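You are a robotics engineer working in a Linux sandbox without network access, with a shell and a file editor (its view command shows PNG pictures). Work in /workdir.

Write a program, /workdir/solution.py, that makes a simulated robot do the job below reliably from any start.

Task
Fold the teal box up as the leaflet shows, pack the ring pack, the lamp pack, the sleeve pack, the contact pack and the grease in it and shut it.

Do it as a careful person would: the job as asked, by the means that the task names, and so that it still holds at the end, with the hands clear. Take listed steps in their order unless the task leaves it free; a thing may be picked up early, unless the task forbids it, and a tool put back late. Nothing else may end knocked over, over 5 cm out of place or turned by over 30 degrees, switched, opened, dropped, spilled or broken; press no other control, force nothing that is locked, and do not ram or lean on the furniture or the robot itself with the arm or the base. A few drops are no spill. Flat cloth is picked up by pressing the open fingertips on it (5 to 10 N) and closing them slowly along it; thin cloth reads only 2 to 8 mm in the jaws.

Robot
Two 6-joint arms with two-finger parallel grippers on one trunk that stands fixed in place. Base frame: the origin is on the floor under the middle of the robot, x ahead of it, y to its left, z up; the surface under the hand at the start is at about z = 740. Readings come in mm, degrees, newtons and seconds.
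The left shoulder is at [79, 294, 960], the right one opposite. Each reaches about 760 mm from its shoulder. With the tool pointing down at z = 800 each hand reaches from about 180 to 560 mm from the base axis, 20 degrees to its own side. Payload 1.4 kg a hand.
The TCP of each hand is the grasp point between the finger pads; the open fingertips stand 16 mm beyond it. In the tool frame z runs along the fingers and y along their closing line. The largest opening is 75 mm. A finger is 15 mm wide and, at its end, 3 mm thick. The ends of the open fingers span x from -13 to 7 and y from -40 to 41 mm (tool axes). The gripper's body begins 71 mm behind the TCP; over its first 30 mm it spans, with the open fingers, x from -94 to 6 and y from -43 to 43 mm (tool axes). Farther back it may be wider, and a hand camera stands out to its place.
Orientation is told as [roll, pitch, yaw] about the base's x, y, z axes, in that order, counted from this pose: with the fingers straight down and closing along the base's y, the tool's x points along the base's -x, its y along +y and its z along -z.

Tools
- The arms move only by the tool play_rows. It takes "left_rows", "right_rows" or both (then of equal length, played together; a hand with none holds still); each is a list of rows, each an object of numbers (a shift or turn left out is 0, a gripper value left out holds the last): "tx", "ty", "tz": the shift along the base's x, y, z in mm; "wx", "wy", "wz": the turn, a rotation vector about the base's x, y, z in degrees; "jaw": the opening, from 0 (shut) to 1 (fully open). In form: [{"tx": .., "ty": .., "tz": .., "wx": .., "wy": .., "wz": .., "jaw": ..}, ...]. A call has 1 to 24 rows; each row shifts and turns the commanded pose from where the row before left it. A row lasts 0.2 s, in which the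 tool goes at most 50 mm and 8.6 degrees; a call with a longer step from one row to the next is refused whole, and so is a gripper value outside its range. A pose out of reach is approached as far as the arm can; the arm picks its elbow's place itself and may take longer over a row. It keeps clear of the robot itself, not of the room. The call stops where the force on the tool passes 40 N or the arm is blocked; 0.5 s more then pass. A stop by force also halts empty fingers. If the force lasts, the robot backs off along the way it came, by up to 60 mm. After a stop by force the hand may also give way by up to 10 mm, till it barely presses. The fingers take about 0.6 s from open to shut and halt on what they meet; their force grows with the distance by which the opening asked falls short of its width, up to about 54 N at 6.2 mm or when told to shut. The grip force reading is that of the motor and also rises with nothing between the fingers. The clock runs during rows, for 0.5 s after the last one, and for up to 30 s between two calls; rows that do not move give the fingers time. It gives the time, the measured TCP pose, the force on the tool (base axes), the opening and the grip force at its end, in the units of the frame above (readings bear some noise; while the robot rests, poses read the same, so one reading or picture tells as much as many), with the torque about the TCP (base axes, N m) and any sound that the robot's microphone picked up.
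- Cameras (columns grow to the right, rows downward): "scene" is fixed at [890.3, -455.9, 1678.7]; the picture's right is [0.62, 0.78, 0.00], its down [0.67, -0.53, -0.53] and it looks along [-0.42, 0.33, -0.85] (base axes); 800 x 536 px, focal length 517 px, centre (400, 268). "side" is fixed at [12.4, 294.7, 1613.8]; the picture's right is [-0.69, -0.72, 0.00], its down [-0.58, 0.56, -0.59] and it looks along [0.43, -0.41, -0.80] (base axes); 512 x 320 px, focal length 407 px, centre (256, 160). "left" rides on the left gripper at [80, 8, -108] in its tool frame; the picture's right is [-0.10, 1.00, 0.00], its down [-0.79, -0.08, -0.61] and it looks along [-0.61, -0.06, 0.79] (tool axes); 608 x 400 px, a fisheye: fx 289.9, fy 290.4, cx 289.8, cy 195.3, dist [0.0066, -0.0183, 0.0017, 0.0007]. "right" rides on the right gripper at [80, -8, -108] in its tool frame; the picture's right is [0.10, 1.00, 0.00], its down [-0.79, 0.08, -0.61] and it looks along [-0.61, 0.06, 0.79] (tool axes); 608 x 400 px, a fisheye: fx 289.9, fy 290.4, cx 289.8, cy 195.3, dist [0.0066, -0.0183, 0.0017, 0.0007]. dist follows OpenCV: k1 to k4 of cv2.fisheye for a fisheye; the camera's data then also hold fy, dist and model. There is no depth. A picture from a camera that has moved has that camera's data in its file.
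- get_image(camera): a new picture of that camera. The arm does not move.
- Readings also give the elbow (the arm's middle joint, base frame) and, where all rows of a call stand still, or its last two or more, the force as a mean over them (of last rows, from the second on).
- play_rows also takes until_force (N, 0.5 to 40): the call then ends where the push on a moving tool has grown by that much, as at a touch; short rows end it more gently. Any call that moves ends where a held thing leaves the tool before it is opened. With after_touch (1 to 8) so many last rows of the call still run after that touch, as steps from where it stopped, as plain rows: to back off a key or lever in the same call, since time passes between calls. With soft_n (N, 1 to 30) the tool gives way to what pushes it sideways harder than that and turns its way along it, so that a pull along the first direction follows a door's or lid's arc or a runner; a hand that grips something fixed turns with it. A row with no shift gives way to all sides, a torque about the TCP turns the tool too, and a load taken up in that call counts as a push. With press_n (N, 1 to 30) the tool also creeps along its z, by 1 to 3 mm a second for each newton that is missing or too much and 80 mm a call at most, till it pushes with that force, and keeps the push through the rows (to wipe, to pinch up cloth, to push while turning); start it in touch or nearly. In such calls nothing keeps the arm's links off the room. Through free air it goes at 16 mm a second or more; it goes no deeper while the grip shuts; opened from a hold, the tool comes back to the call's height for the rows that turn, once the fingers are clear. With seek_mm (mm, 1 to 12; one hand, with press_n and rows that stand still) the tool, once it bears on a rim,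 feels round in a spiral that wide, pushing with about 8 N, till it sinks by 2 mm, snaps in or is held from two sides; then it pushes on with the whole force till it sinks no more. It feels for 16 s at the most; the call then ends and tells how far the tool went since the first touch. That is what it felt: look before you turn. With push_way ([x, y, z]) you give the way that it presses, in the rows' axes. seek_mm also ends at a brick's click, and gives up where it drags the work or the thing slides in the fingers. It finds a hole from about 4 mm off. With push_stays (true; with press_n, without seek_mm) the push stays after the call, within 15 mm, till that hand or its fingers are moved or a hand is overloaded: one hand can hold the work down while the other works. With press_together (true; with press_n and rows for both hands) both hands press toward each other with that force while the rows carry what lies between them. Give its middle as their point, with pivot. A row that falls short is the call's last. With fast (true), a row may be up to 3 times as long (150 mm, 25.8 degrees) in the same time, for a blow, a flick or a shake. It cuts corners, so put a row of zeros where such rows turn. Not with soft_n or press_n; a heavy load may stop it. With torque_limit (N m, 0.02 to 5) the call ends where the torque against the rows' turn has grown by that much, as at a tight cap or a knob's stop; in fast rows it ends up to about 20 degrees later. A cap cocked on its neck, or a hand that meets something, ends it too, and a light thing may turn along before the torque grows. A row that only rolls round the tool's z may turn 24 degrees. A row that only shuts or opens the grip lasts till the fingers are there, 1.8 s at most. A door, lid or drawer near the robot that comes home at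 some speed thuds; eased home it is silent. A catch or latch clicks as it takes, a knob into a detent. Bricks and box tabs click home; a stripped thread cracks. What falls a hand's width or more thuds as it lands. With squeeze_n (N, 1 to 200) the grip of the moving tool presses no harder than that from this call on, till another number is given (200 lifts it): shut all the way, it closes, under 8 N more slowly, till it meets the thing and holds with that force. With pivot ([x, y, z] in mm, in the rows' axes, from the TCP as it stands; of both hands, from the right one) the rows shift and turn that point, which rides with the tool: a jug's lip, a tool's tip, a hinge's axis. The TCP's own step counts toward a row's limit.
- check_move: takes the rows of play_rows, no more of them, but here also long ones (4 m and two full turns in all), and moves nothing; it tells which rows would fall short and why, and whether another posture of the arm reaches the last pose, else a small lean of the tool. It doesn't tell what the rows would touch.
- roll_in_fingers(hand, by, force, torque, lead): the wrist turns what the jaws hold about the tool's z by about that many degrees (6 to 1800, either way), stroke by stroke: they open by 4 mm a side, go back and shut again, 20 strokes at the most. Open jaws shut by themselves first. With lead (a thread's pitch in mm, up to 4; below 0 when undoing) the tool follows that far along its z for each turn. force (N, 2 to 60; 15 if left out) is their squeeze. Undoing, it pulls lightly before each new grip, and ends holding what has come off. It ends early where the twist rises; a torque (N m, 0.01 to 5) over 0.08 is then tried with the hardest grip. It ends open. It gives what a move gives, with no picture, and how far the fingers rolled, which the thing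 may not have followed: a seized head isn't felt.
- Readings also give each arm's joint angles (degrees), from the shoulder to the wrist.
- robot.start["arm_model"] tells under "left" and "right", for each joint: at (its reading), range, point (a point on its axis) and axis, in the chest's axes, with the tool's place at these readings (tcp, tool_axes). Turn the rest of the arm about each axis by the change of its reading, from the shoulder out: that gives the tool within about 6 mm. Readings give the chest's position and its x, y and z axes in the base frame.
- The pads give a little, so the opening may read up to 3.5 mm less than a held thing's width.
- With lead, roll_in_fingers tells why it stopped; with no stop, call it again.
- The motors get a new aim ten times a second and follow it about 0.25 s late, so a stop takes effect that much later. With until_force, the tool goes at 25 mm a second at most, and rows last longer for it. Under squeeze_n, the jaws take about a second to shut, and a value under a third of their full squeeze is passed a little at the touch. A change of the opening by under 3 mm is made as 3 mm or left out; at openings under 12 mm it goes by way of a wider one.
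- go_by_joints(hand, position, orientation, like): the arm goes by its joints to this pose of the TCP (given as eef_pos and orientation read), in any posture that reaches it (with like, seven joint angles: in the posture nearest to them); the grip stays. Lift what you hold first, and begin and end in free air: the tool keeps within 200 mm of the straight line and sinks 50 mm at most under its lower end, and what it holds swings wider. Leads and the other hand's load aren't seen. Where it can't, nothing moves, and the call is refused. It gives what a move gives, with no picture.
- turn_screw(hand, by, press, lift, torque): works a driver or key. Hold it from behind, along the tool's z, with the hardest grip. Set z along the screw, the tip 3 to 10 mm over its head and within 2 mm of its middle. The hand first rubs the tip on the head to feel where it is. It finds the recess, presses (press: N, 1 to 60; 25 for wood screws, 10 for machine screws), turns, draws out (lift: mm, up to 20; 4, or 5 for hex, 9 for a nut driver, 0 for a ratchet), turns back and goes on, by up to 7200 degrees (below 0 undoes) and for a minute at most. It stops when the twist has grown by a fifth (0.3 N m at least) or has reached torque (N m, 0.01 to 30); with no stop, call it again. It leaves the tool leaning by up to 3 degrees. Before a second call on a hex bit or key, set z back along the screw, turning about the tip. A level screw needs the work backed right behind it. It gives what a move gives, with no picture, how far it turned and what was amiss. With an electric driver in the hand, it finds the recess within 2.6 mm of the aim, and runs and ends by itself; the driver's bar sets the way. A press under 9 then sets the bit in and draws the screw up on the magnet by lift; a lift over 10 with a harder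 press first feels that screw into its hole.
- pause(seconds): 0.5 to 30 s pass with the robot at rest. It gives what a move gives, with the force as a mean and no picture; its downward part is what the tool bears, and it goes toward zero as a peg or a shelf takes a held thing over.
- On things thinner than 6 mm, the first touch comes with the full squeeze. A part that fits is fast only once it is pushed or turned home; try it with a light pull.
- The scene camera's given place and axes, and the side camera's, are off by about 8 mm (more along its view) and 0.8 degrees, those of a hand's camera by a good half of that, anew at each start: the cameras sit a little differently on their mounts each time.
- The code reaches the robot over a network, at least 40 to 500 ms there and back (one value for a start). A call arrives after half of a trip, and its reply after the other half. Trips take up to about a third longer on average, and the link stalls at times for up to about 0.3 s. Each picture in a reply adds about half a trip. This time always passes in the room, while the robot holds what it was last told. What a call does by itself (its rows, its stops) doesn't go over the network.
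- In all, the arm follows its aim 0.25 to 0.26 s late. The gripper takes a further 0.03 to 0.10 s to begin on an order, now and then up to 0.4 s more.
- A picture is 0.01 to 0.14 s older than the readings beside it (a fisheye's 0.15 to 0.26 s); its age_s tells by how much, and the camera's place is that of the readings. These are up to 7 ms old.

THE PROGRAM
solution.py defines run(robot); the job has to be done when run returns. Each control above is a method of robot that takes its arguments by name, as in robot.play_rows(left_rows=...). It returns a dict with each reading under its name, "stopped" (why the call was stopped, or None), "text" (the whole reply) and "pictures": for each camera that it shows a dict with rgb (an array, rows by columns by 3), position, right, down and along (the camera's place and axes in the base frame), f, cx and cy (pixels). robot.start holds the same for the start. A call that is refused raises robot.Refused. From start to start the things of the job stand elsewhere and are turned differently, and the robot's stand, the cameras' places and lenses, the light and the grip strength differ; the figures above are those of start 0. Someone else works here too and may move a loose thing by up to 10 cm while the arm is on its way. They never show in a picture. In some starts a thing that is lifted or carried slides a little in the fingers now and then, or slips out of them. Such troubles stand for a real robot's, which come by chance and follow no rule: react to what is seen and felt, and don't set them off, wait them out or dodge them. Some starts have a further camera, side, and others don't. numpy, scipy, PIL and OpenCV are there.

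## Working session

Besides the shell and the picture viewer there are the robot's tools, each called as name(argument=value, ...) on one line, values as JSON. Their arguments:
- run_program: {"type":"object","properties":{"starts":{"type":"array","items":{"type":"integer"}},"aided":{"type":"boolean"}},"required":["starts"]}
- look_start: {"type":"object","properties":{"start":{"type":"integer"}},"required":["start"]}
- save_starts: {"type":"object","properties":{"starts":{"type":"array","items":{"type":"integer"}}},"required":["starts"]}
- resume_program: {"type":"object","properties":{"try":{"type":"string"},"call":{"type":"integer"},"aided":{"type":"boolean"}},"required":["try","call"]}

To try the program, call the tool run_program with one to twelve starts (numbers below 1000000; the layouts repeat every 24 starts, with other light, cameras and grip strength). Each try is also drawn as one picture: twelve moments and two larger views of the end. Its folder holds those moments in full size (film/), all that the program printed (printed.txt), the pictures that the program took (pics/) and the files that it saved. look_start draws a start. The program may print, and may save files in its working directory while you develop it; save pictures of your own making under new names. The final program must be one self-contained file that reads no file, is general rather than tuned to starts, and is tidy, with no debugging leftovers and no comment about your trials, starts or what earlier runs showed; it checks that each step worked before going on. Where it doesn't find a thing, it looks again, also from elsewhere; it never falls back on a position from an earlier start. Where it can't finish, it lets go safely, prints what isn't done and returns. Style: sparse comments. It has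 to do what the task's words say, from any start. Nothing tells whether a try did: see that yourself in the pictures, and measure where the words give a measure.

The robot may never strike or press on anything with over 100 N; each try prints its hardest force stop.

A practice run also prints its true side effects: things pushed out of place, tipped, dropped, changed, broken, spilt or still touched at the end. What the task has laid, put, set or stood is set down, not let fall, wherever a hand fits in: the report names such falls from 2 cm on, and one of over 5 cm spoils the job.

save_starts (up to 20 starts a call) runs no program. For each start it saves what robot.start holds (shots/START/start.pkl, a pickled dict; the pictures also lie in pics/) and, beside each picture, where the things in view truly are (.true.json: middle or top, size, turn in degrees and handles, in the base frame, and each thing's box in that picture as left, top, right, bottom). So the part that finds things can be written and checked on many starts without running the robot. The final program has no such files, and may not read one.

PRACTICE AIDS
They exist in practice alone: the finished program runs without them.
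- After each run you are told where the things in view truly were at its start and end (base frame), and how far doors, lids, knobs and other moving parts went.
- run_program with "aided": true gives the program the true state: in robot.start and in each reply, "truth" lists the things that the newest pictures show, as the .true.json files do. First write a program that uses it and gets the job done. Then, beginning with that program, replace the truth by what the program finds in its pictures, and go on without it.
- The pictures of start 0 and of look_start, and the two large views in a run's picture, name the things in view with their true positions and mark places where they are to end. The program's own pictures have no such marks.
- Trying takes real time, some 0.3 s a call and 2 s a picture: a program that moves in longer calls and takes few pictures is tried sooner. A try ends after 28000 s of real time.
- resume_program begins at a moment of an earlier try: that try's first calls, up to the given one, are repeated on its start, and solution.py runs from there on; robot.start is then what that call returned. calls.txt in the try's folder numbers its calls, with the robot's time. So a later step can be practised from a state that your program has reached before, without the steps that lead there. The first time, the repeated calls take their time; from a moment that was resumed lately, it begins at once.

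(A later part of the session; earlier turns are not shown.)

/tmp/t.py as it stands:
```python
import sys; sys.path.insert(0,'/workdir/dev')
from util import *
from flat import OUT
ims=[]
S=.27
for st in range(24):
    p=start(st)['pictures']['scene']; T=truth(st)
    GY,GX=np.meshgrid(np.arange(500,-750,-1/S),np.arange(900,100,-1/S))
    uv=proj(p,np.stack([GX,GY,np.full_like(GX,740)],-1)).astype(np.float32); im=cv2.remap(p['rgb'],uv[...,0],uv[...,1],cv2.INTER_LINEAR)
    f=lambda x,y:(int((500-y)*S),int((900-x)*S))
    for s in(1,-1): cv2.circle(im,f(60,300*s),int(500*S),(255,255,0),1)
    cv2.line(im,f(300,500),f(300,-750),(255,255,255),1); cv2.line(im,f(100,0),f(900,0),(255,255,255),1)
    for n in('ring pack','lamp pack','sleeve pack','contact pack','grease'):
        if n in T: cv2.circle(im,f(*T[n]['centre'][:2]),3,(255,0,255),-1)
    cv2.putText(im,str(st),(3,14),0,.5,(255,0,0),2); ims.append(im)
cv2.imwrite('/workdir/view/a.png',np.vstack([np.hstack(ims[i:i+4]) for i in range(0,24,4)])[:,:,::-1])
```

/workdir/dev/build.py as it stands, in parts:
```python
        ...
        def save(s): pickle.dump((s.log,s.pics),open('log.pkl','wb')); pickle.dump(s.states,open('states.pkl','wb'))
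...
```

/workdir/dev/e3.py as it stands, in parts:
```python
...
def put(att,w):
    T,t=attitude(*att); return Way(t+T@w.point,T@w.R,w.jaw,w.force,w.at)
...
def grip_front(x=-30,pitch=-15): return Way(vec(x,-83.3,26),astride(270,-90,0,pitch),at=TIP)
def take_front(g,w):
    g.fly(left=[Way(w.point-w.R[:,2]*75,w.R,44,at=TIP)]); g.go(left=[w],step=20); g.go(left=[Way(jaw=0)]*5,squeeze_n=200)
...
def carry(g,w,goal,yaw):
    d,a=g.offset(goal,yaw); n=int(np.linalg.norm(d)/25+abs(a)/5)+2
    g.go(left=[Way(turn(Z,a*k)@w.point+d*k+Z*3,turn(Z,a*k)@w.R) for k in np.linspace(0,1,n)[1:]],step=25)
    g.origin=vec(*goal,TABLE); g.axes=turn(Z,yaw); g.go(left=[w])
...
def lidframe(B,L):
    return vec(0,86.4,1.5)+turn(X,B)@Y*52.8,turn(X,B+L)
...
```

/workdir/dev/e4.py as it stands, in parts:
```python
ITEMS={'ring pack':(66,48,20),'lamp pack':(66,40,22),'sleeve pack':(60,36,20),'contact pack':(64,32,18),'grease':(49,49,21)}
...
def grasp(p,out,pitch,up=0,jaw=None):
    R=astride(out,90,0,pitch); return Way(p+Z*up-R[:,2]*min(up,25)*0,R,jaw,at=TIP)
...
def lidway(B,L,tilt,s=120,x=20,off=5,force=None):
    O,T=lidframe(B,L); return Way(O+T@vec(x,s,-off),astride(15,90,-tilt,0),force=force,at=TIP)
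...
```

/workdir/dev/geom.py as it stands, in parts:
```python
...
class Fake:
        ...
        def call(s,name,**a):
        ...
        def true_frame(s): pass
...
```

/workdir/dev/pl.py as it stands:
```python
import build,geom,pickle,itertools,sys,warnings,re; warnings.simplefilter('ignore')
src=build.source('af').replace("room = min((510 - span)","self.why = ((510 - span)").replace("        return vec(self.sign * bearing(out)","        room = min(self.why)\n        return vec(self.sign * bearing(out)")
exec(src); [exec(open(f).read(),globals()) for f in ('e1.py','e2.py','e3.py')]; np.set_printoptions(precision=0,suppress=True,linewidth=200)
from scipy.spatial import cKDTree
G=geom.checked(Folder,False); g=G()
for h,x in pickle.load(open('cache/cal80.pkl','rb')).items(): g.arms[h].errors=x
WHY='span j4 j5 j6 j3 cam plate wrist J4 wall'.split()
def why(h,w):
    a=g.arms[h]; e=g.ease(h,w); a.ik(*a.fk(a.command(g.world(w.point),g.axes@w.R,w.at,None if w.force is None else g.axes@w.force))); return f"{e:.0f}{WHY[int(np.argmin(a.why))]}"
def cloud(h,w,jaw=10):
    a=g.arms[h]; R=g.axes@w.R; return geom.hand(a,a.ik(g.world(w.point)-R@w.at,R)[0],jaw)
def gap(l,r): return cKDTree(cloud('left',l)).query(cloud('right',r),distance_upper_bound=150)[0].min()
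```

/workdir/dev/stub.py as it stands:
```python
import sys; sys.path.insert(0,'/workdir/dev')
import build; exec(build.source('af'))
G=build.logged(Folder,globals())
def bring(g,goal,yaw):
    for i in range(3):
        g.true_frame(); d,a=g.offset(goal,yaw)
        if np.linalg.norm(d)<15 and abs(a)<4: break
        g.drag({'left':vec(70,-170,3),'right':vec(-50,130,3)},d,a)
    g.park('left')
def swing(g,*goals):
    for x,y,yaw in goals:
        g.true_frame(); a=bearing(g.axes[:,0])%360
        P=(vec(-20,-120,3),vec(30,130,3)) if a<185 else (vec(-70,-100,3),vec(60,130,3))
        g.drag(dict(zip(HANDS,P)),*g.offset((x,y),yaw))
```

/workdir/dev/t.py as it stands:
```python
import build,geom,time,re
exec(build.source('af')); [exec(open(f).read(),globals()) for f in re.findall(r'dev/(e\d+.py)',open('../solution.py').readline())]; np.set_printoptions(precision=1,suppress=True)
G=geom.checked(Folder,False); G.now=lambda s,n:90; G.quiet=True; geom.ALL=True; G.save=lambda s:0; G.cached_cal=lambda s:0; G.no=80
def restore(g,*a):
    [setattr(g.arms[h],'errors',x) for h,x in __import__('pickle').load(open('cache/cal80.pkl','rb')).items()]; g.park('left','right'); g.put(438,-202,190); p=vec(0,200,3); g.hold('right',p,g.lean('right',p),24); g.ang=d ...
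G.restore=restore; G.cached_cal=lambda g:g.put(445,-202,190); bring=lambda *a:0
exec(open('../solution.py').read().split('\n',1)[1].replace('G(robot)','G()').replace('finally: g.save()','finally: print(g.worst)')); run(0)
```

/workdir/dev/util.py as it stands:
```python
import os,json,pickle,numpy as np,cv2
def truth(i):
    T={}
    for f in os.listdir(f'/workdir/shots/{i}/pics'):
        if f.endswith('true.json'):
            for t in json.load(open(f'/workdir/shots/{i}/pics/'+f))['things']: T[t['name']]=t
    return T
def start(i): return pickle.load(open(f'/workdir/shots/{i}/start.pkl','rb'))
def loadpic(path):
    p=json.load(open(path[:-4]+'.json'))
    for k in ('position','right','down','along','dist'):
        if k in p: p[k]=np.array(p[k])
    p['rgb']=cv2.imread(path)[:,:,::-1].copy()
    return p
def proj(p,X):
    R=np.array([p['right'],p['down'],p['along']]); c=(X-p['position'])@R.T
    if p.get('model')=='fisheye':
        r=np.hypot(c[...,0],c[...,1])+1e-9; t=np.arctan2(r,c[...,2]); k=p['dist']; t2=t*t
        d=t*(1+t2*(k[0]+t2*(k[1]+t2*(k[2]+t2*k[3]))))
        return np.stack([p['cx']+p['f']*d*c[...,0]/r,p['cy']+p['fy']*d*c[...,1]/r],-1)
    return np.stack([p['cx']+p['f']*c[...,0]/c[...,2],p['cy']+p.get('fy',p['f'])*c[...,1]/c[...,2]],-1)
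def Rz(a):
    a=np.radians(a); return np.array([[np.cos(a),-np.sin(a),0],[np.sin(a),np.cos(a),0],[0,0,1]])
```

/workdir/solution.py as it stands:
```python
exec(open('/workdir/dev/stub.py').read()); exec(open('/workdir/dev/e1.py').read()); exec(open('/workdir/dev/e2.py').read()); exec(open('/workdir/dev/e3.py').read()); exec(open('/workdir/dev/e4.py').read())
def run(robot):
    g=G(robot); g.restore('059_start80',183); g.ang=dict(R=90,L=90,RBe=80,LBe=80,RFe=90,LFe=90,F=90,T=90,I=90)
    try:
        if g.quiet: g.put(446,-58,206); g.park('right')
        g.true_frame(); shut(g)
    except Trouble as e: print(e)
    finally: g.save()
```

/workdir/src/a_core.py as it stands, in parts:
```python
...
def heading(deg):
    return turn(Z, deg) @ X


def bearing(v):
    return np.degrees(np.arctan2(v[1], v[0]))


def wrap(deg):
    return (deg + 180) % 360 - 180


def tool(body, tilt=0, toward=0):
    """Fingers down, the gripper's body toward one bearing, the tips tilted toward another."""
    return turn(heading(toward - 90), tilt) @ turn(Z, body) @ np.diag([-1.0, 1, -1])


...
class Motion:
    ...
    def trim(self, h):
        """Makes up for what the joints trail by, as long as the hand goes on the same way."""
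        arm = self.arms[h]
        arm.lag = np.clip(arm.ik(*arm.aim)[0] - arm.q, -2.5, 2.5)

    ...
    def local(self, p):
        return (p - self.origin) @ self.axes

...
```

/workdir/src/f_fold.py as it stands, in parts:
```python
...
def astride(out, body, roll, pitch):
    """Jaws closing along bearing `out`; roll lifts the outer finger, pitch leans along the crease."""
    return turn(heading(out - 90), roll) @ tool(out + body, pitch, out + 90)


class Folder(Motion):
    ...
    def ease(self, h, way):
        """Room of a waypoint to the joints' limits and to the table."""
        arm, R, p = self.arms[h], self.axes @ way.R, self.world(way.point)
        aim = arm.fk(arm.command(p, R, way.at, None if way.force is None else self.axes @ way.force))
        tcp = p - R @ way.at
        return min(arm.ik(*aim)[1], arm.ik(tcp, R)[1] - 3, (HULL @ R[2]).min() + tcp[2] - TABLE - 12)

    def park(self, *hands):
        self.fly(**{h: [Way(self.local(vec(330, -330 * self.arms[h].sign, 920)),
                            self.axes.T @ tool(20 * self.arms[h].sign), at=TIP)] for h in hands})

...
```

```bash
cd /workdir
cat >> dev/e4.py <<'E'
def shut(g):
    R=tool(90,52,90); p=vec(10,-90,30); A=vec(-8,0,16); R2=tool(90,40,90)
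    g.fly(left=[Way(p+vec(0,-35,70),R,70,at=A)]); g.go(left=[Way(p+vec(0,-20,12)),Way(p+vec(0,2,12))],step=15)
    R=astride(15,90,-52,0); p=vec(62,230,25); u=heading(195)
    g.fly(right=[Way(p-u*65+Z*120,R,0,at=TIP)])
    g.go(right=[Way(p-u*65+Z*5),Way(p)],step=20)
    g.go(right=[lidway(B,B/7,52,100,55) for B in (28,42,56,70)],step=20)
    g.go(right=[lidway(82,12,52,100,50),lidway(88,24,46,100,35)],left=[Way(force=Y*1.5)],step=20); g.true_frame()
    g.go(right=[lidway(88,42,38,90,10,off=3)],step=15)
    g.go(left=[Way(vec(10,-130,50)),Way(vec(10,-125,76),R2)],step=20); g.true_frame()
    g.go(right=[lidway(88,L,t,s,10,off=2,force=-Z*f) for L,t,s,f in ((54,34,80,.5),(67,30,70,1))],step=10); g.true_frame()
    g.go(left=[Way(vec(10,-90,75))],step=10)
    g.go(left=[Way(vec(10,-71,74),force=Y*1.7)],right=[Way(force=-Z*1.6-Y*.7)],step=8)
    for L in (73,79): g.go(right=[lidway(88,L,28,70,10,off=2,force=-Z*2-Y*.7)],step=6)
    g.go(left=[Way(vec(10,-100,80)),Way(vec(10,-140,100))],step=15); g.true_frame()
    g.go(right=[lidway(90,90,26,75,10,off=1.5,force=-Z*4)],step=8)
    g.go(right=[Way(force=-Z*12)]*24,step=10)
    g.go(right=[Way(),Way(g.tip('right')+Z*10)],step=15)
    g.go(right=[Way(g.tip('right')+Z*100)],step=15)
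    for k in (3,10): g.call('pause',seconds=k)
E
cd dev; python3 t.py
```

```text
go  t=32 room 44 gap 13 body 84 ltable
go  t=34 room 42 gap 4 body 84 rR
go  t=35 room 42 gap 1 body 79 rR
go  t=36 room 42 gap 3 body 72 rR
go  t=39 room 39 gap 5 body 88 ltable
[np.float64(13.157156540413808), np.float64(1.3775839797713354), np.float64(16.23565326929088)]
```

```bash
cd /workdir/dev; cat > p_.py <<'E'
exec(open('pl.py').read())
g.put(446,-58,206); A=vec(-8,0,16); O,T=lidframe(88,75)
def gp(l,r): return cKDTree(cloud('left',l,50)).query(cloud('right',r,0),distance_upper_bound=150)[0].min()
for d in (15,35,55,75):
  for t in (28,40):
    for x in (10,25):
      r=Way(O+T@vec(x,70,-2),astride(d,90,-t,0),at=TIP)
      print(d,t,x,why('right',r),[round(gp(Way(vec(0,-65,74),tool(90,tt,90),at=A),r)) for tt in (40,46)])
E
python3 p_.py
```

```text
15 28 10 42j6 [4, 7]
15 28 25 42j6 [18, 21]
15 40 10 34j3 [26, 29]
15 40 25 30j3 [40, 43]
35 28 10 50cam [31, 38]
35 28 25 45cam [43, 50]
35 40 10 44j3 [53, 59]
35 40 25 42j3 [65, 72]
55 28 10 47j5 [58, 67]
55 28 25 47cam [66, 76]
55 40 10 35j5 [80, 83]
55 40 25 35j5 [82, 82]
75 28 10 25span [70, 81]
75 28 25 33j4 [69, 80]
75 40 10 28j5 [84, 84]
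75 40 25 32j5 [84, 84]
```

```bash
cd /workdir; cat >> dev/e4.py <<'E'
def lidway(B,L,tilt,s=120,x=20,off=5,force=None):
    O,T=lidframe(B,L); return Way(O+T@vec(x,s,-off),astride(np.interp(L,(12,54),(15,55)),90,-tilt,0),force=force,at=TIP)
E
cd dev; python3 t.py
```

```text
[np.float64(13.157156540413808), np.float64(49.12661831855287), np.float64(16.23565326929088)]
```

resume_program(try="059_start80", call=183, aided=true)

```text
start 80: the program ran to its end; ended at 523 s after 21 calls; force stops 0; side effects: kitbox lid is still touched; picture: runs/062_start80/film.png
truly, at the start (base frame, mm): teal box middle [505.0, 21.0, 741.0], turned 161.0 degrees; ring pack middle [612.0, 309.0, 750.0], turned -54.0 degrees; teal box inside top [505.0, 19.0, 743.0], turned 161.0 degrees; lamp pack middle [536.0, 373.0, 751.0], turned -38.0 degrees; sleeve pack middle [393.0, 244.0, 750.0], turned -137.0 degrees; contact pack middle [462.0, 310.0, 749.0], turned 155.0 degrees; grease middle [301.0, 219.0, 750.0], turned -89.0 degrees; teal box right back ear middle [347.0, -43.0, 741.0], turned to 0.0 degrees (shut 90.0, open 0.0); teal box right side middle [384.0, 63.0, 741.0], turned to 0.0 degrees (shut 90.0, open 0.0); teal box right lid wing middle [320.0, -152.0, 741.0], turned to 0.0 degrees (shut 90.0, open 0.0); teal box back wall middle [468.0, -86.0, 741.0], turned to -0.0 degrees (shut 90.0, open 0.0); teal box right front ear middle [422.0, 169.0, 741.0], turned to -0.0 degrees (shut 90.0, open 0.0); teal box lid middle [432.0, -188.0, 741.0], turned to 0.0 degrees (shut 90.0, open 0.0); green patch lead middle [287.0, 473.0, 743.0]; green patch plug middle [405.0, 439.0, 745.0], turned -78.0 degrees; teal box front wall middle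 [543.0, 128.0, 741.0], turned to -0.0 degrees (shut 90.0, open 0.0)
truly, at the end (base frame, mm): teal box middle [348.0, 293.0, 752.0], turned -163.0 degrees; ring pack middle [612.0, 309.0, 750.0], turned -54.0 degrees; teal box inside top [349.0, 291.0, 753.0], turned -163.0 degrees; lamp pack middle [536.0, 373.0, 751.0], turned -38.0 degrees; sleeve pack middle [347.0, 405.0, 750.0], turned -163.0 degrees; contact pack middle [474.0, 339.0, 749.0], turned 126.0 degrees; grease middle [246.0, 381.0, 750.0], turned -84.0 degrees; teal box lid middle [387.0, 166.0, 888.0], turned to 9.2 degrees (shut 90.0, open 0.0); teal box right lid wing middle [290.0, 157.0, 897.0], turned to 95.8 degrees (shut 90.0, open 0.0); teal box back wall middle [376.0, 199.0, 786.0], turned to 57.5 degrees (shut 90.0, open 0.0); teal box right back ear middle [301.0, 196.0, 788.0], turned to 91.4 degrees (shut 90.0, open 0.0); teal box left back ear middle [440.0, 240.0, 788.0], turned to 93.5 degrees (shut 90.0, open 0.0); teal box right side middle [250.0, 266.0, 778.0], turned to 88.8 degrees (shut 90.0, open 0.0); teal box lid flap middle [388.0, 162.0, 978.0], turned to 72.4 degrees (shut 90.0, open 0.0); teal box wall top middle [322.0, 378.0, 795.0], turned to 79.9 degrees (shut 90.0, open 0.0); teal box left side middle [445.0, 325.0, 778.0], turned to 88.8 degrees (shut 90.0, open 0.0)
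truly, parts that move: teal box right back ear turns from 90 (shut) to 0 (open) degrees: 0 at the start, 0 to 93.3 on the way, 91.4 at the end; teal box right side turns from 90 (shut) to 0 (open) degrees: 0 at the start, 0 to 88.8 on the way, 88.8 at the end; teal box right lid wing turns from 90 (shut) to 0 (open) degrees: 0 at the start, 0 to 96.1 on the way, 95.8 at the end; teal box back wall turns from 90 (shut) to 0 (open) degrees: -0 at the start, -0 to 90.6 on the way, 57.5 at the end; teal box right front ear turns from 90 (shut) to 0 (open) degrees: -0 at the start, -0 to 89.6 on the way, 89.6 at the end; teal box lid turns from 90 (shut) to 0 (open) degrees: 0 at the start, 0 to 24.5 on the way, 9.2 at the end; teal box front wall turns from 90 (shut) to 0 (open) degrees: -0 at the start, -0 to 89.8 on the way, 89.6 at the end; teal box wall top turns from 90 (shut) to 0 (open) degrees: 79.9 at the start, 79.9 to 79.9 on the way, 79.9 at the end
```

```bash
cd /workdir; cut -c1-200 runs/062_start80/out.txt
```

```text
#184 shut t=461 l[9 -124 96] e[-1 1 -4] F[-4 4 -4] o70/0 | 446,-58,206 F=90 I=99 L=89 Lid=1 Flap=72 RFe=90 Rw=96 R=89 T=80
#185 go t=463 l[8 -88 42] e[-2 0 0] F[1 -2 2] o70/0 | 446,-58,206 
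#186 shut t=464 r[121 244 143] e[-4 -2 -2] F[-2 4 -1] o0/42 | 446,-58,206 
#187 go t=467 r[60 229 29] e[-2 -1 4] F[2 -2 1] o0/42 | 446,-58,206 B=39
#188 go t=470 r[53 127 147] e[-2 0 -2] F[-4 5 -2] o0/42 | 457,-54,206 t4 z747 Lid=5 RBe=92
#189 go t=472 l[7 -85 44] e[-3 3 2] F[0 -2 0] o70/0 r[28 62 153] e[-7 6 4] F[3 0 0] o0/42 | 463,-56,205 t8 z753 B=90 Lid=12
#190 go t=473 r[0 45 132] e[-10 12 6] F[5 1 2] o0/42 | 468,-53,206 t12 z759 B=91 Lw=99 Lid=24 RBe=93
#191 go t=475 l[9 -126 71] e[-1 -1 -5] F[4 -4 1] o70/0 | 436,21,202 Lid=11
#192 go t=479 r[10 27 83] e[0 1 -2] F[4 2 0] o0/42 | 404,118,197 B=66 LBe=94 RBe=92
#193 go t=482 l[8 -89 73] e[-2 1 -2] F[-4 2 -2] o70/0 | 402,125,197 B=64
#194 go t=484 l[10 -65 77] e[0 6 3] F[0 0 1] o70/0 r[7 128 82] e[1 0 -3] F[1 0 0] o0/42 | 401,127,196 
#195 go t=489 r[15 28 70] e[5 5 -9] F[2 1 1] o0/42 | 379,190,196 B=75
#196 go t=490 r[14 25 67] e[4 4 -5] F[0 1 0] o0/42 | 378,193,196 RBe=91
#197 go t=492 l[10 -140 94] e[0 0 -6] F[-1 1 -2] o70/0 | 377,195,196 B=74
#198 go t=495 r[8 21 55] e[-2 9 -1] F[3 5 4] o0/43 | 357,272,197 B=78 Lid=10
#199 go t=501 r[42 47 4] e[32 36 -52] F[1 1 4] o0/42 | 354,277,197 B=70 Lid=11
#200 go t=503 r[42 47 4] e[32 36 -52] F[2 1 4] o0/42 | 354,277,197 
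#201 go t=506 r[32 44 18] e[-9 -3 4] F[-3 -1 0] o0/42 | 348,293,197 B=58 Lid=10
#202 go t=508 r[32 46 110] e[-1 1 -8] F[3 2 -3] o0/42 | 348,293,197 t7 z752 B=57 Lid=9
#203 shut t=512 | 348,293,197 t7 z752 B=58
#204 shut t=523 | 348,293,197 t7 z752 
```

```bash
cd /workdir
cat >> dev/e4.py <<'E'
SLOTS={'ring pack':(-38,44,0),'grease':(38,46,0),'sleeve pack':(-56,-27,0),'contact pack':(57,-26,0),'lamp pack':(1,-25,0)}
def pack(g,name):
    def where():
        t=g.T[name]; return g.local(vec(*t['centre']))*[1,1,0]+Z*7,t['yaw']-bearing(g.axes[:,0])
    g.true_frame(); p,yaw=where(); width=ITEMS[name][1]
    x,y,o=SLOTS[name]; q=vec(x,y,10); best=(-99,); rnd=name=='grease'; h='left'
    for pitch in range(-14,36,7):
        def opt(p,outs,ok=lambda w:True):
            return max([(min(10,*(g.ease(h,grasp(p,a,pitch,up)) for up in (0,100))),a) for a in outs if ok(grasp(p,a,pitch))]+[(-99,0)])
        a=opt(p,range(0,360,30) if rnd else (yaw+90,yaw-90)); b=opt(q,(o,o+180),clear_of_walls)
        best=max(best,(min(a[0],b[0])-.05*abs(pitch),h,pitch,a[1],b[1]))
    print(name,best); _,h,pitch,a,b=best
    g.fly(**{h:[grasp(p,a,pitch,100,width+22)]})
    p,yaw2=where(); a+=0 if rnd else wrap(yaw2-yaw)
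    g.go(**{h:[grasp(p,a,pitch,70),grasp(p,a,pitch,35)]},step=25); g.trim(h)
    g.go(**{h:[grasp(p,a,pitch,15),grasp(p,a,pitch)]},step=12)
    g.go(**{h:[Way(jaw=0)]*6},squeeze_n=12); q[2]=g.tip(h)[2]+1; g.arms[h].lag*=0
    g.go(**{h:[grasp(p,a,pitch,100)]},step=25)
    g.fly(**{h:[grasp(q,b,pitch,100)]})
    g.go(**{h:[grasp(q,b,pitch,55)]},step=20); g.trim(h)
    g.go(**{h:[grasp(q,b,pitch,15),grasp(q,b,pitch,0),Way()]},step=12)
    g.go(**{h:[Way(jaw=width+8)]*3+[grasp(q,b,pitch,30),grasp(q,b,pitch,110)]},step=20,squeeze_n=200); g.arms[h].lag*=0
    t=g.T[name]; print(name,g.local(vec(*t['centre'])),wrap(t['yaw']-bearing(g.axes[:,0])),t['tilt'])
def shut(g):
    R=tool(90,52,90); p=vec(10,-90,30); A=vec(-8,0,16); R2=tool(90,40,90)
    g.fly(left=[Way(p+vec(0,-35,90),R,70,at=A)]); g.go(left=[Way(p+vec(0,-20,16)),Way(p+vec(0,2,16))],step=15)
    R=astride(15,90,-52,0); p=vec(62,230,25); u=heading(195)
    g.fly(right=[Way(p-u*65+Z*120,R,0,at=TIP)])
    g.go(right=[Way(p-u*65+Z*5),Way(p)],step=20)
    g.go(right=[lidway(B,B/7,52,s,x) for B,s,x in ((28,100,55),(42,105,55),(56,115,45),(70,125,35))],step=20)
    g.go(right=[lidway(82,12,50,130,25),lidway(88,24,46,130,15)],left=[Way(force=Y*1)],step=20); g.true_frame()
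    g.go(right=[lidway(88,L,t,s,10,off=3) for L,t,s in ((36,42,125),(48,38,115))],step=15)
    g.go(left=[Way(vec(10,-130,50)),Way(vec(10,-125,76),R2)],step=20); g.true_frame()
    g.go(right=[lidway(88,L,t,s,10,off=2,force=-Z*f) for L,t,s,f in ((58,34,100,.5),(67,30,75,1))],step=10); g.true_frame()
    g.go(left=[Way(vec(10,-90,75))],step=10)
    g.go(left=[Way(vec(10,-71,74),force=Y*1.7)],right=[Way(force=-Z*1.6-Y*.7)],step=8)
    for L in (73,79): g.go(right=[lidway(88,L,28,75,10,off=2,force=-Z*2-Y*.7)],step=6)
    g.go(left=[Way(vec(10,-100,80)),Way(vec(10,-140,100))],step=15); g.true_frame()
    g.go(right=[lidway(90,90,26,75,10,off=1.5,force=-Z*4)],step=8)
    g.go(right=[Way(force=-Z*12)]*24,step=10)
    g.go(right=[Way(),Way(g.tip('right')+Z*10)],step=15)
    g.go(right=[Way(g.tip('right')+Z*100)],step=15)
    for k in (3,10): g.call('pause',seconds=k)
E
cat > solution.py <<'E'
exec(open('/workdir/dev/stub.py').read()); exec(open('/workdir/dev/e1.py').read()); exec(open('/workdir/dev/e2.py').read()); exec(open('/workdir/dev/e3.py').read()); exec(open('/workdir/dev/e4.py').read())
def run(robot):
    g=G(robot); g.restore('059_start80',183); g.ang=dict(R=90,L=90,RBe=80,LBe=80,RFe=90,LFe=90,F=90,T=90,I=90)
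    try:
        if g.quiet: g.put(446,-58,206); g.park('right'); g.T=__import__('util').truth(8)
        g.true_frame()
        for n in SLOTS: pack(g,n)
        g.true_frame(); shut(g)
    except Trouble as e: print(e)
    finally: g.save()
E
cd dev; python3 t.py
```

```text
ring pack (np.float64(-16.587197784194803), 'left', 21, np.float64(10.0), 0)
pack  t=11 room -3 gap 999 body 166 ltable
go  t=13 room -3 gap 999 body 106 ltable
go  t=14 room -3 gap 999 body 73 ltable
go  t=17 room -3 gap 999 body 73 ltable
go  t=18 room -3 gap 999 body 119 ltable
pack  t=21 room -3 gap 999 body 120 lT
go  t=22 room -3 gap 999 body 79 lT
go  t=25 room -3 gap 999 body 27 lT
go  t=28 room -3 gap 999 body 27 lT
ring pack [-310.1 -257.1   10. ] 100.0 0
grease (np.float64(-4.237501411275235), 'left', 21, 330, 0)
pack  t=30 room 1 gap 999 body 145 lL
pack  t=40 room -3 gap 101 body 123 lT
go  t=42 room -1 gap 104 body 79 lT
go  t=44 room 2 gap 117 body 25 lT
go  t=47 room -3 gap 95 body 25 lT
grease [   8.9 -312.5   10. ] 65.0 0
sleeve pack (8.6, 'left', 28, np.float64(107.0), 0)
pack  t=50 room -1 gap 115 body 142 lT
sleeve pack [ -84.8 -294.7   10. ] 17.0 0
contact pack (9.3, 'left', 14, np.float64(399.0), 0)
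contact pack [-175.7 -323.7    9. ] -51.0 0
lamp pack (8.95, 'left', 21, np.float64(26.0), 0)
lamp pack [-269.8 -347.9   11. ] 116.0 0
[np.float64(-2.510740173081956), np.float64(45.101494477271636), np.float64(20.232752448264364)]
```

```bash
cd /workdir; python3 - <<'E'
s=open('solution.py').read()
s=s.replace("        g.true_frame()\n        for n","        g.true_frame(); w=grip_front(25,-12); take_front(g,w); carry(g,w,(420,-5),208); g.go(left=[Way(jaw=40)]*3+[Way(w.point+Z*100)]); g.park('right')\n        for n")
open('solution.py','w').write(s)
E
cd dev; python3 t.py | grep -v "^go.*room -[0-3] "
```

```text
ring pack (np.float64(-11.029070445473838), 'left', 21, np.float64(8.0), 0)
pack  t=24 room -3 gap 999 body 160 lT
pack  t=34 room -1 gap 999 body 122 lT
go  t=40 room 7 gap 999 body 23 lT
ring pack [-316.9 -187.1   10. ] 98.0 0
grease (8.95, 'left', 21, 330, 0)
grease [  -0.1 -253.6   10. ] 63.0 0
sleeve pack (9.3, 'left', 14, np.float64(105.0), 0)
sleeve pack [ -93.1 -232.5   10. ] 15.0 0
contact pack (10.0, 'left', 0, np.float64(397.0), 0)
contact pack [-185.  -258.4    9. ] -53.0 0
lamp pack (9.3, 'left', 14, np.float64(24.0), 0)
lamp pack [-279.9 -279.3   11. ] 114.0 0
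[np.float64(-2.5022833293712097), np.float64(43.148203637967995), np.float64(19.172151817859458)]
```

```bash
cd /workdir; python3 - <<'E'
s=open('dev/e4.py').read()
i=s.rindex('def pack'); t=s[i:]
t=t.replace("def opt(p,outs,ok=lambda w:True):","def opt(p,outs,pitch,ok=lambda w:True):").replace("(yaw+90,yaw-90)); b=opt(q,(o,o+180),clear_of_walls)","(yaw+90,yaw-90),pitch); b=opt(q,(o,o+180),min(pitch,21),clear_of_walls)").replace("grasp(q,b,pitch","grasp(q,b,min(pitch,21)").replace("-.05*abs(pitch),h","-.05*abs(pitch)-.3*max(0,pitch-21),h")
open('dev/e4.py','w').write(s[:i]+t)
E
cd dev; python3 t.py | grep -v "^go.*room -[0-3] "
```

```text
ring pack (np.float64(-4.9707571614284065), 'left', 35, np.float64(8.0), 0)
pack  t=24 room 1 gap 999 body 138 ltable
go  t=26 room 4 gap 999 body 73 ltable
go  t=32 room 1 gap 999 body 58 ltable
pack  t=34 room 2 gap 999 body 122 lT
go  t=41 room 7 gap 999 body 23 lT
ring pack [-316.9 -187.1   10. ] 98.0 0
grease (8.95, 'left', 21, 330, 0)
grease [  -0.1 -253.6   10. ] 63.0 0
sleeve pack (9.3, 'left', 14, np.float64(105.0), 0)
sleeve pack [ -93.1 -232.5   10. ] 15.0 0
contact pack (10.0, 'left', 0, np.float64(397.0), 0)
contact pack [-185.  -258.4    9. ] -53.0 0
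lamp pack (9.3, 'left', 14, np.float64(24.0), 0)
lamp pack [-279.9 -279.3   11. ] 114.0 0
[np.float64(0.9965510977495171), np.float64(43.145233544224354), np.float64(19.173530271156096)]
```

resume_program(try="059_start80", call=183, aided=true)

```text
start 80: the program ran to its end; ended at 634 s after 73 calls; force stops 0; side effects: kitbox lid is still touched; kit rings was dropped, not set down; ring pack was let fall 8 cm into its place; picture: runs/063_start80/film.png
truly, at the start (base frame, mm): teal box middle [505.0, 21.0, 741.0], turned 161.0 degrees; ring pack middle [612.0, 309.0, 750.0], turned -54.0 degrees; teal box inside top [505.0, 19.0, 743.0], turned 161.0 degrees; lamp pack middle [536.0, 373.0, 751.0], turned -38.0 degrees; sleeve pack middle [393.0, 244.0, 750.0], turned -137.0 degrees; contact pack middle [462.0, 310.0, 749.0], turned 155.0 degrees; grease middle [301.0, 219.0, 750.0], turned -89.0 degrees; teal box right back ear middle [347.0, -43.0, 741.0], turned to 0.0 degrees (shut 90.0, open 0.0); teal box right side middle [384.0, 63.0, 741.0], turned to 0.0 degrees (shut 90.0, open 0.0); teal box right lid wing middle [320.0, -152.0, 741.0], turned to 0.0 degrees (shut 90.0, open 0.0); teal box back wall middle [468.0, -86.0, 741.0], turned to -0.0 degrees (shut 90.0, open 0.0); teal box right front ear middle [422.0, 169.0, 741.0], turned to -0.0 degrees (shut 90.0, open 0.0); teal box lid middle [432.0, -188.0, 741.0], turned to 0.0 degrees (shut 90.0, open 0.0); green patch lead middle [287.0, 473.0, 743.0]; green patch plug middle [405.0, 439.0, 745.0], turned -78.0 degrees; teal box front wall middle [543.0, 128.0, 741.0], turned to -0.0 degrees (shut 90.0, open 0.0)
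truly, at the end (base frame, mm): teal box middle [424.0, -3.0, 741.0], turned -153.0 degrees; ring pack middle [571.0, 174.0, 750.0], turned -46.0 degrees; teal box inside top [425.0, -4.0, 743.0], turned -153.0 degrees; lamp pack middle [412.0, 22.0, 754.0], turned -63.0 degrees; sleeve pack middle [463.0, 50.0, 753.0], turned 117.0 degrees; contact pack middle [361.0, -4.0, 752.0], turned 118.0 degrees; grease middle [306.0, 144.0, 751.0], turned -86.0 degrees; teal box lid flap middle [408.0, 28.0, 910.0], turned to 52.9 degrees (shut 90.0, open 0.0); teal box lid middle [444.0, -41.0, 853.0], turned to 56.0 degrees (shut 90.0, open 0.0); teal box wall top middle [386.0, 72.0, 795.0], turned to 79.9 degrees (shut 90.0, open 0.0); teal box front wall middle [385.0, 74.0, 768.0], turned to 89.6 degrees (shut 90.0, open 0.0); teal box inner wall middle [388.0, 68.0, 770.0], turned to 99.2 degrees (shut 90.0, open 0.0); teal box right lid wing middle [352.0, -69.0, 841.0], turned to 96.0 degrees (shut 90.0, open 0.0); teal box right front ear middle [322.0, 38.0, 769.0], turned to 89.6 degrees (shut 90.0, open 0.0); teal box left lid wing middle [519.0, 18.0, 841.0], turned to 98.7 degrees (shut 90.0, open 0.0); teal box back wall middle [467.0, -85.0, 767.0], turned to 77.1 degrees (shut 90.0, open 0.0)
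truly, parts that move: teal box right back ear turns from 90 (shut) to 0 (open) degrees: 0 at the start, 0 to 92.1 on the way, 91.9 at the end; teal box right side turns from 90 (shut) to 0 (open) degrees: 0 at the start, 0 to 89 on the way, 89 at the end; teal box right lid wing turns from 90 (shut) to 0 (open) degrees: 0 at the start, 0 to 96.1 on the way, 96 at the end; teal box back wall turns from 90 (shut) to 0 (open) degrees: -0 at the start, -0 to 90.5 on the way, 77.1 at the end; teal box right front ear turns from 90 (shut) to 0 (open) degrees: -0 at the start, -0 to 89.6 on the way, 89.6 at the end; teal box lid turns from 90 (shut) to 0 (open) degrees: 0 at the start, 0 to 86.7 on the way, 56 at the end; teal box front wall turns from 90 (shut) to 0 (open) degrees: -0 at the start, -0 to 89.9 on the way, 89.6 at the end; teal box wall top turns from 90 (shut) to 0 (open) degrees: 79.9 at the start, 79.9 to 80.4 on the way, 79.9 at the end
```

```bash
cd /workdir; grep -v '^#' runs/063_start80/out.txt; cut -c1-200 runs/063_start80/out.txt | tail -22
```

```text
ring pack (np.float64(-4.970757161428463), 'left', 35, np.float64(9.0), 0)
ring pack [-214.9  -93.6   10. ] 107.0 0
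grease (8.95, 'left', 21, 330, 0)
grease [  34.8 -187.2   11. ] 67.0 0
sleeve pack (9.3, 'left', 14, np.float64(106.0), 0)
sleeve pack [-58.8 -29.5  13. ] -91.0 0
contact pack (10.0, 'left', 0, np.float64(398.0), 0)
contact pack [ 56.6 -27.7  12. ] -90.0 0
lamp pack (9.3, 'left', 14, np.float64(25.0), 0)
lamp pack [ -0.7 -27.7  14. ] 89.0 0
lamp pack [ -0.7 -27.7  14. ] 89.0 0
#236 shut t=579 l[13 -124 119] e[3 1 -1] F[-3 5 0] o70/0 | 422,-7,207 
#237 go t=582 l[13 -89 45] e[3 -1 -1] F[1 -2 2] o70/0 | 422,-7,207 
#238 shut t=585 r[123 246 145] e[-2 -1 0] F[0 0 2] o0/43 | 422,-7,207 
#239 go t=588 r[61 227 24] e[-1 -3 -1] F[5 -3 4] o0/42 | 422,-7,207 
#240 go t=591 r[33 131 168] e[-2 0 -6] F[-1 0 -2] o0/43 | 434,-4,213 t4 z747 Lid=5
#241 go t=593 l[13 -87 46] e[3 1 0] F[0 -1 -2] o70/0 r[8 50 177] e[-7 6 1] F[0 1 1] o0/42 | 428,-5,209 t2 z745 Lid=17
#242 go t=595 r[1 8 144] e[-9 0 8] F[3 0 0] o0/42 | 426,-4,208 Lid=42
#243 go t=596 l[12 -126 73] e[2 -1 -3] F[0 0 -2] o70/0 | 425,-3,208 B=90
#244 go t=599 r[5 15 94] e[-5 -6 6] F[5 -1 2] o0/42 | 425,-3,208 Lid=64
#245 go t=600 l[13 -92 74] e[3 -2 -1] F[0 -3 0] o70/0 | 425,-3,208 
#246 go t=602 l[14 -77 68] e[4 -6 -6] F[1 -3 -2] o70/0 r[6 14 93] e[-4 -7 5] F[1 0 3] o0/42 | 425,-3,208 Lid=65 Flap=89
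#247 go t=603 r[6 13 91] e[-4 -5 11] F[2 0 2] o0/43 | 425,-3,208 Flap=90
#248 go t=604 r[6 11 85] e[-4 -4 12] F[-1 2 6] o0/42 | 425,-3,208 Lid=69 Flap=91
#249 go t=607 l[10 -139 98] e[0 1 -2] F[-2 3 -1] o70/0 | 425,-3,208 Flap=74
#250 go t=608 r[8 8 63] e[-2 -3 7] F[2 1 5] o0/42 | 425,-4,207 Lid=85 Flap=46
#251 go t=614 r[9 8 59] e[-1 -3 3] F[-2 0 12] o0/42 | 425,-4,207 Lid=87 Flap=31
#252 go t=616 r[9 8 58] e[-1 -3 3] F[-2 0 12] o0/42 | 425,-4,207 Flap=30
#253 go t=618 r[7 7 66] e[-2 -1 -3] F[3 0 -2] o0/42 | 425,-4,207 Lid=85 Flap=47
#254 go t=620 r[6 6 159] e[-1 -1 -7] F[-8 1 0] o0/42 | 424,-3,207 B=77 Lid=56 Flap=53
#255 shut t=624 | 424,-3,207 
#256 shut t=634 | 424,-3,207 
```

```bash
cd /workdir; cut -c1-170 runs/063_start80/out.txt | head -34; python3 - <<'E'
import pickle,numpy as np
log,_=pickle.load(open('/workdir/runs/063_start80/log.pkl','rb'))
for r in log[8:32]:
    t={x['name']:x for x in r.get('truth',[])}
    print(round(r.get('time',0)),[(n[:4],t[n]['centre'],t[n]['tilt']) for n in('ring pack','grease') if n in t])
E
```

```text
#184 take_front t=458 l[40 -83 94] e[0 0 -6] F[-2 2 -1] o44/0 | 446,-58,206 F=90 I=99 L=89 Lid=1 Flap=72 RFe=90 Rw=96 R=89 T=80
#185 go t=460 l[25 -82 28] e[0 1 2] F[-1 2 1] o44/0 | 446,-58,206 
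#186 go t=462 l[25 -83 26] e[0 1 0] F[0 3 0] o9/55 | 445,-57,205 I=100
#187 go t=464 l[26 -136 27] e[-2 5 -2] F[-2 5 -1] o9/55 | 422,-7,207 RBe=92
#188 go t=465 l[24 -78 27] e[-1 5 1] F[-1 3 1] o9/55 | 422,-7,207 
#189 go t=467 l[23 -83 121] e[-2 1 -5] F[0 1 -3] o40/0 | 422,-7,207 I=99
#190 park t=470 r[230 243 178] e[-2 -2 -2] F[-1 0 -1] o0/42 | 422,-7,207 LBe=94
ring pack (np.float64(-4.970757161428463), 'left', 35, np.float64(9.0), 0)
#191 pack t=474 l[-312 -195 111] e[1 0 4] F[10 -4 -2] o70/0 | 422,-7,207 B=38 Lw=99
#192 go t=476 l[-306 -197 36] e[6 -1 -6] F[7 -2 -1] o70/0 | 422,-7,207 
#193 go t=477 l[-320 -192 15] e[-7 3 8] F[0 0 0] o70/0 | 422,-7,207 
#194 go t=481 l[-321 -192 15] e[-8 3 8] F[0 0 1] o46/13 | 422,-7,207 
#195 go t=482 l[-313 -196 98] e[0 -1 -9] F[-13 4 -1] o46/13 | 422,-7,207 
#196 pack t=484 stopped in row 5 (left hand): the held thing left the tool; the commanded pose is now the measured one l[-181 -43 101] e[-143 -87 -15] F[-9 7 0] o33/0 | 4
#197 go t=487 l[-37 45 72] e[1 1 1] F[3 -5 0] o0/0 | 422,-7,207 
#198 go t=489 l[-38 45 17] e[0 1 2] F[0 0 0] o0/0 | 422,-7,207 
#199 go t=492 l[-39 44 120] e[-1 0 -6] F[-3 4 0] o56/0 | 422,-7,207 
ring pack [-214.9  -93.6   10. ] 107.0 0
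grease (8.95, 'left', 21, 330, 0)
#200 pack t=495 l[5 -255 105] e[0 2 -2] F[-3 4 -1] o71/0 | 422,-7,207 
#201 go t=496 l[7 -256 42] e[2 1 0] F[-2 1 0] o71/0 | 422,-7,207 
#202 go t=498 l[3 -256 8] e[-2 0 1] F[0 1 1] o71/0 | 422,-7,207 
#203 go t=504 l[4 -256 7] e[-1 0 0] F[1 -1 0] o0/6 | 422,-7,207 
#204 go t=506 l[7 -256 103] e[2 1 -4] F[-2 0 -2] o0/6 | 422,-7,207 
#205 pack t=508 l[41 47 109] e[3 1 2] F[1 -3 0] o0/6 | 422,-7,207 
#206 go t=510 l[41 48 65] e[3 2 3] F[-2 3 1] o0/6 | 422,-7,207 
#207 go t=512 l[38 46 7] e[0 0 -1] F[1 0 0] o0/6 | 422,-7,207 
#208 go t=515 l[37 45 108] e[-1 -1 -9] F[2 -4 -2] o57/0 | 422,-7,207 
grease [  34.8 -187.2   11. ] 67.0 0
sleeve pack (9.3, 'left', 14, np.float64(106.0), 0)
#209 pack t=519 l[-86 -235 104] e[2 2 -3] F[0 0 0] o57/0 | 422,-7,207 
#210 go t=520 l[-87 -236 44] e[1 1 2] F[1 0 1] o57/0 | 422,-7,207 
#211 go t=522 l[-89 -236 6] e[-1 1 -1] F[-1 0 1] o57/0 | 422,-7,207 
#212 go t=526 l[-88 -237 5] e[0 -1 -2] F[-1 1 1] o35/10 | 422,-7,207 
474 [('ring', [612.0, 309.0, 750.0], 0), ('grea', [301.0, 219.0, 750.0], 0)]
476 [('ring', [612.0, 309.0, 750.0], 0), ('grea', [301.0, 219.0, 750.0], 0)]
477 [('ring', [612.0, 309.0, 750.0], 0), ('grea', [301.0, 219.0, 750.0], 0)]
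481 [('ring', [619.0, 313.0, 750.0], 0), ('grea', [301.0, 219.0, 750.0], 0)]
482 [('ring', [609.0, 313.0, 836.0], 2), ('grea', [301.0, 219.0, 750.0], 0)]
484 [('ring', [571.0, 174.0, 750.0], 0), ('grea', [301.0, 219.0, 750.0], 0)]
487 [('ring', [571.0, 174.0, 750.0], 0), ('grea', [301.0, 219.0, 750.0], 0)]
489 [('ring', [571.0, 174.0, 750.0], 0), ('grea', [301.0, 219.0, 750.0], 0)]
492 [('ring', [571.0, 174.0, 750.0], 0), ('grea', [301.0, 219.0, 750.0], 0)]
495 [('ring', [571.0, 174.0, 750.0], 0), ('grea', [301.0, 219.0, 750.0], 0)]
496 [('ring', [571.0, 174.0, 750.0], 0), ('grea', [306.0, 144.0, 751.0], 0)]
498 [('ring', [571.0, 174.0, 750.0], 0), ('grea', [306.0, 144.0, 751.0], 0)]
504 [('ring', [571.0, 174.0, 750.0], 0), ('grea', [306.0, 144.0, 751.0], 0)]
506 [('ring', [571.0, 174.0, 750.0], 0), ('grea', [306.0, 144.0, 751.0], 0)]
508 [('ring', [571.0, 174.0, 750.0], 0), ('grea', [306.0, 144.0, 751.0], 0)]
510 [('ring', [571.0, 174.0, 750.0], 0), ('grea', [306.0, 144.0, 751.0], 0)]
512 [('ring', [571.0, 174.0, 750.0], 0), ('grea', [306.0, 144.0, 751.0], 0)]
515 [('ring', [571.0, 174.0, 750.0], 0), ('grea', [306.0, 144.0, 751.0], 0)]
519 [('ring', [571.0, 174.0, 750.0], 0), ('grea', [306.0, 144.0, 751.0], 0)]
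520 [('ring', [571.0, 174.0, 750.0], 0), ('grea', [306.0, 144.0, 751.0], 0)]
522 [('ring', [571.0, 174.0, 750.0], 0), ('grea', [306.0, 144.0, 751.0], 0)]
526 [('ring', [571.0, 174.0, 750.0], 0), ('grea', [306.0, 144.0, 751.0], 0)]
527 [('ring', [571.0, 174.0, 750.0], 0), ('grea', [306.0, 144.0, 751.0], 0)]
531 [('ring', [571.0, 174.0, 750.0], 0), ('grea', [306.0, 144.0, 751.0], 0)]
```

```bash
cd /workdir
cat >> dev/e4.py <<'E'
def urge(g,h,way,u,extra=0,tol=2,most=40):
    for k in range(5):
        g.go(**{h:[Way(way.point+u*extra,way.R,way.jaw,way.force,way.at)]},step=8)
        short=(way.point-g.tip(h,way.at))@u
        if short<tol: break
        extra=min(extra+short*1.1,most)
    return extra
def shut(g):
    R=tool(90,52,90); p=vec(10,-90,30); A=vec(-6,0,16); R2=tool(90,40,90)
    g.fly(left=[Way(p+vec(0,-35,90),R,70,at=A)]); g.go(left=[Way(p+vec(0,-20,16)),Way(p+vec(0,2,16))],step=15)
    R=astride(15,90,-52,0); p=vec(62,230,25); u=heading(195)
    g.fly(right=[Way(p-u*65+Z*120,R,0,at=TIP)])
    g.go(right=[Way(p-u*65+Z*5),Way(p)],step=20)
    g.go(right=[lidway(B,B/7,52,s,x) for B,s,x in ((28,100,55),(42,105,55),(56,115,45),(70,125,35))],step=20)
    g.go(right=[lidway(82,12,50,130,25),lidway(88,24,46,130,15)],left=[Way(force=Y*1)],step=20); g.true_frame()
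    g.go(right=[lidway(88,L,t,s,12,off=3) for L,t,s in ((36,42,125),(48,38,115))],step=15)
    g.go(left=[Way(vec(10,-130,50)),Way(vec(10,-125,76),R2)],step=20); g.true_frame()
    g.go(right=[lidway(90,58,36,105,12,off=2,force=-Z)],step=10)
    x=urge(g,'right',lidway(90,66,34,95,12,off=2,force=-Z*1.5),-Z); g.true_frame()
    g.go(left=[Way(vec(10,-90,77))],step=10)
    urge(g,'left',Way(vec(10,-68,77),force=Y*2,at=A),Y)
    x=urge(g,'right',lidway(90,79,32,95,12,off=2,force=-Z*2.5),-Z,x)
    g.go(left=[Way(vec(10,-100,80)),Way(vec(10,-140,100))],step=15); g.true_frame()
    g.go(right=[lidway(90,90,30,95,12,off=1.5,force=-Z*7)],step=8)
    g.go(right=[Way(force=-Z*12)]*24,step=10)
    g.go(right=[Way(),Way(g.tip('right')+Z*10)],step=15)
    g.go(right=[Way(g.tip('right')+Z*100)],step=15)
    for k in (3,10): g.call('pause',seconds=k)
E
cat > solution.py <<'E'
exec(open('/workdir/dev/stub.py').read()); exec(open('/workdir/dev/e1.py').read()); exec(open('/workdir/dev/e2.py').read()); exec(open('/workdir/dev/e3.py').read()); exec(open('/workdir/dev/e4.py').read())
def run(robot):
    g=G(robot); g.restore('063_start80',235); g.ang=dict(R=90,L=90,RBe=80,LBe=80,RFe=90,LFe=90,F=90,T=90,I=90)
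    try:
        if g.quiet: g.put(422,-7,207); g.park('right')
        g.true_frame(); shut(g)
    except Trouble as e: print(e)
    finally: g.save()
E
cd dev; python3 t.py
```

```text
[np.float64(13.157156540413808), np.float64(36.38971588551527), np.float64(20.815435528860235)]
```

resume_program(try="063_start80", call=235, aided=true)

```text
start 80: the program ran to its end; ended at 647 s after 24 calls; force stops 0; side effects: none; picture: runs/064_start80/film.png
truly, at the start (base frame, mm): teal box middle [505.0, 21.0, 741.0], turned 161.0 degrees; ring pack middle [612.0, 309.0, 750.0], turned -54.0 degrees; teal box inside top [505.0, 19.0, 743.0], turned 161.0 degrees; lamp pack middle [536.0, 373.0, 751.0], turned -38.0 degrees; sleeve pack middle [393.0, 244.0, 750.0], turned -137.0 degrees; contact pack middle [462.0, 310.0, 749.0], turned 155.0 degrees; grease middle [301.0, 219.0, 750.0], turned -89.0 degrees; teal box right back ear middle [347.0, -43.0, 741.0], turned to 0.0 degrees (shut 90.0, open 0.0); teal box right side middle [384.0, 63.0, 741.0], turned to 0.0 degrees (shut 90.0, open 0.0); teal box right lid wing middle [320.0, -152.0, 741.0], turned to 0.0 degrees (shut 90.0, open 0.0); teal box back wall middle [468.0, -86.0, 741.0], turned to -0.0 degrees (shut 90.0, open 0.0); teal box right front ear middle [422.0, 169.0, 741.0], turned to -0.0 degrees (shut 90.0, open 0.0); teal box lid middle [432.0, -188.0, 741.0], turned to 0.0 degrees (shut 90.0, open 0.0); green patch lead middle [287.0, 473.0, 743.0]; green patch plug middle [405.0, 439.0, 745.0], turned -78.0 degrees; teal box front wall middle [543.0, 128.0, 741.0], turned to -0.0 degrees (shut 90.0, open 0.0)
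truly, at the end (base frame, mm): teal box middle [564.0, 60.0, 741.0], turned -179.0 degrees; ring pack middle [553.0, 16.0, 753.0], turned -104.0 degrees; teal box inside top [564.0, 58.0, 743.0], turned -179.0 degrees; lamp pack middle [536.0, 373.0, 751.0], turned -38.0 degrees; sleeve pack middle [337.0, 293.0, 750.0], turned -139.0 degrees; contact pack middle [341.0, -36.0, 749.0], turned 129.0 degrees; grease middle [301.0, 219.0, 750.0], turned -89.0 degrees; teal box right side middle [462.0, 58.0, 768.0], turned to 88.6 degrees (shut 90.0, open 0.0); teal box right front ear middle [489.0, 142.0, 769.0], turned to 89.9 degrees (shut 90.0, open 0.0); teal box right back ear middle [493.0, -29.0, 769.0], turned to 82.5 degrees (shut 90.0, open 0.0); teal box wall top middle [562.0, 143.0, 795.0], turned to 79.9 degrees (shut 90.0, open 0.0); teal box inner wall middle [562.0, 140.0, 770.0], turned to 99.2 degrees (shut 90.0, open 0.0); teal box front wall middle [562.0, 147.0, 768.0], turned to 89.6 degrees (shut 90.0, open 0.0); teal box back wall middle [566.0, -50.0, 754.0], turned to 28.9 degrees (shut 90.0, open 0.0); teal box left back ear middle [638.0, -20.0, 769.0], turned to 93.7 degrees (shut 90.0, open 0.0); teal box left side middle [666.0, 62.0, 768.0], turned to 88.8 degrees (shut 90.0, open 0.0)
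truly, parts that move: teal box right back ear turns from 90 (shut) to 0 (open) degrees: 0 at the start, 0 to 92.1 on the way, 82.5 at the end; teal box right side turns from 90 (shut) to 0 (open) degrees: 0 at the start, 0 to 88.8 on the way, 88.6 at the end; teal box right lid wing turns from 90 (shut) to 0 (open) degrees: 0 at the start, 0 to 96.1 on the way, 95.9 at the end; teal box back wall turns from 90 (shut) to 0 (open) degrees: -0 at the start, -0 to 37.8 on the way, 28.9 at the end; teal box right front ear turns from 90 (shut) to 0 (open) degrees: -0 at the start, -0 to 89.9 on the way, 89.9 at the end; teal box lid turns from 90 (shut) to 0 (open) degrees: 0 at the start, 0 to 1.3 on the way, -0 at the end; teal box front wall turns from 90 (shut) to 0 (open) degrees: -0 at the start, -0 to 89.9 on the way, 89.6 at the end; teal box wall top turns from 90 (shut) to 0 (open) degrees: 79.9 at the start, 79.9 to 80.4 on the way, 79.9 at the end
```

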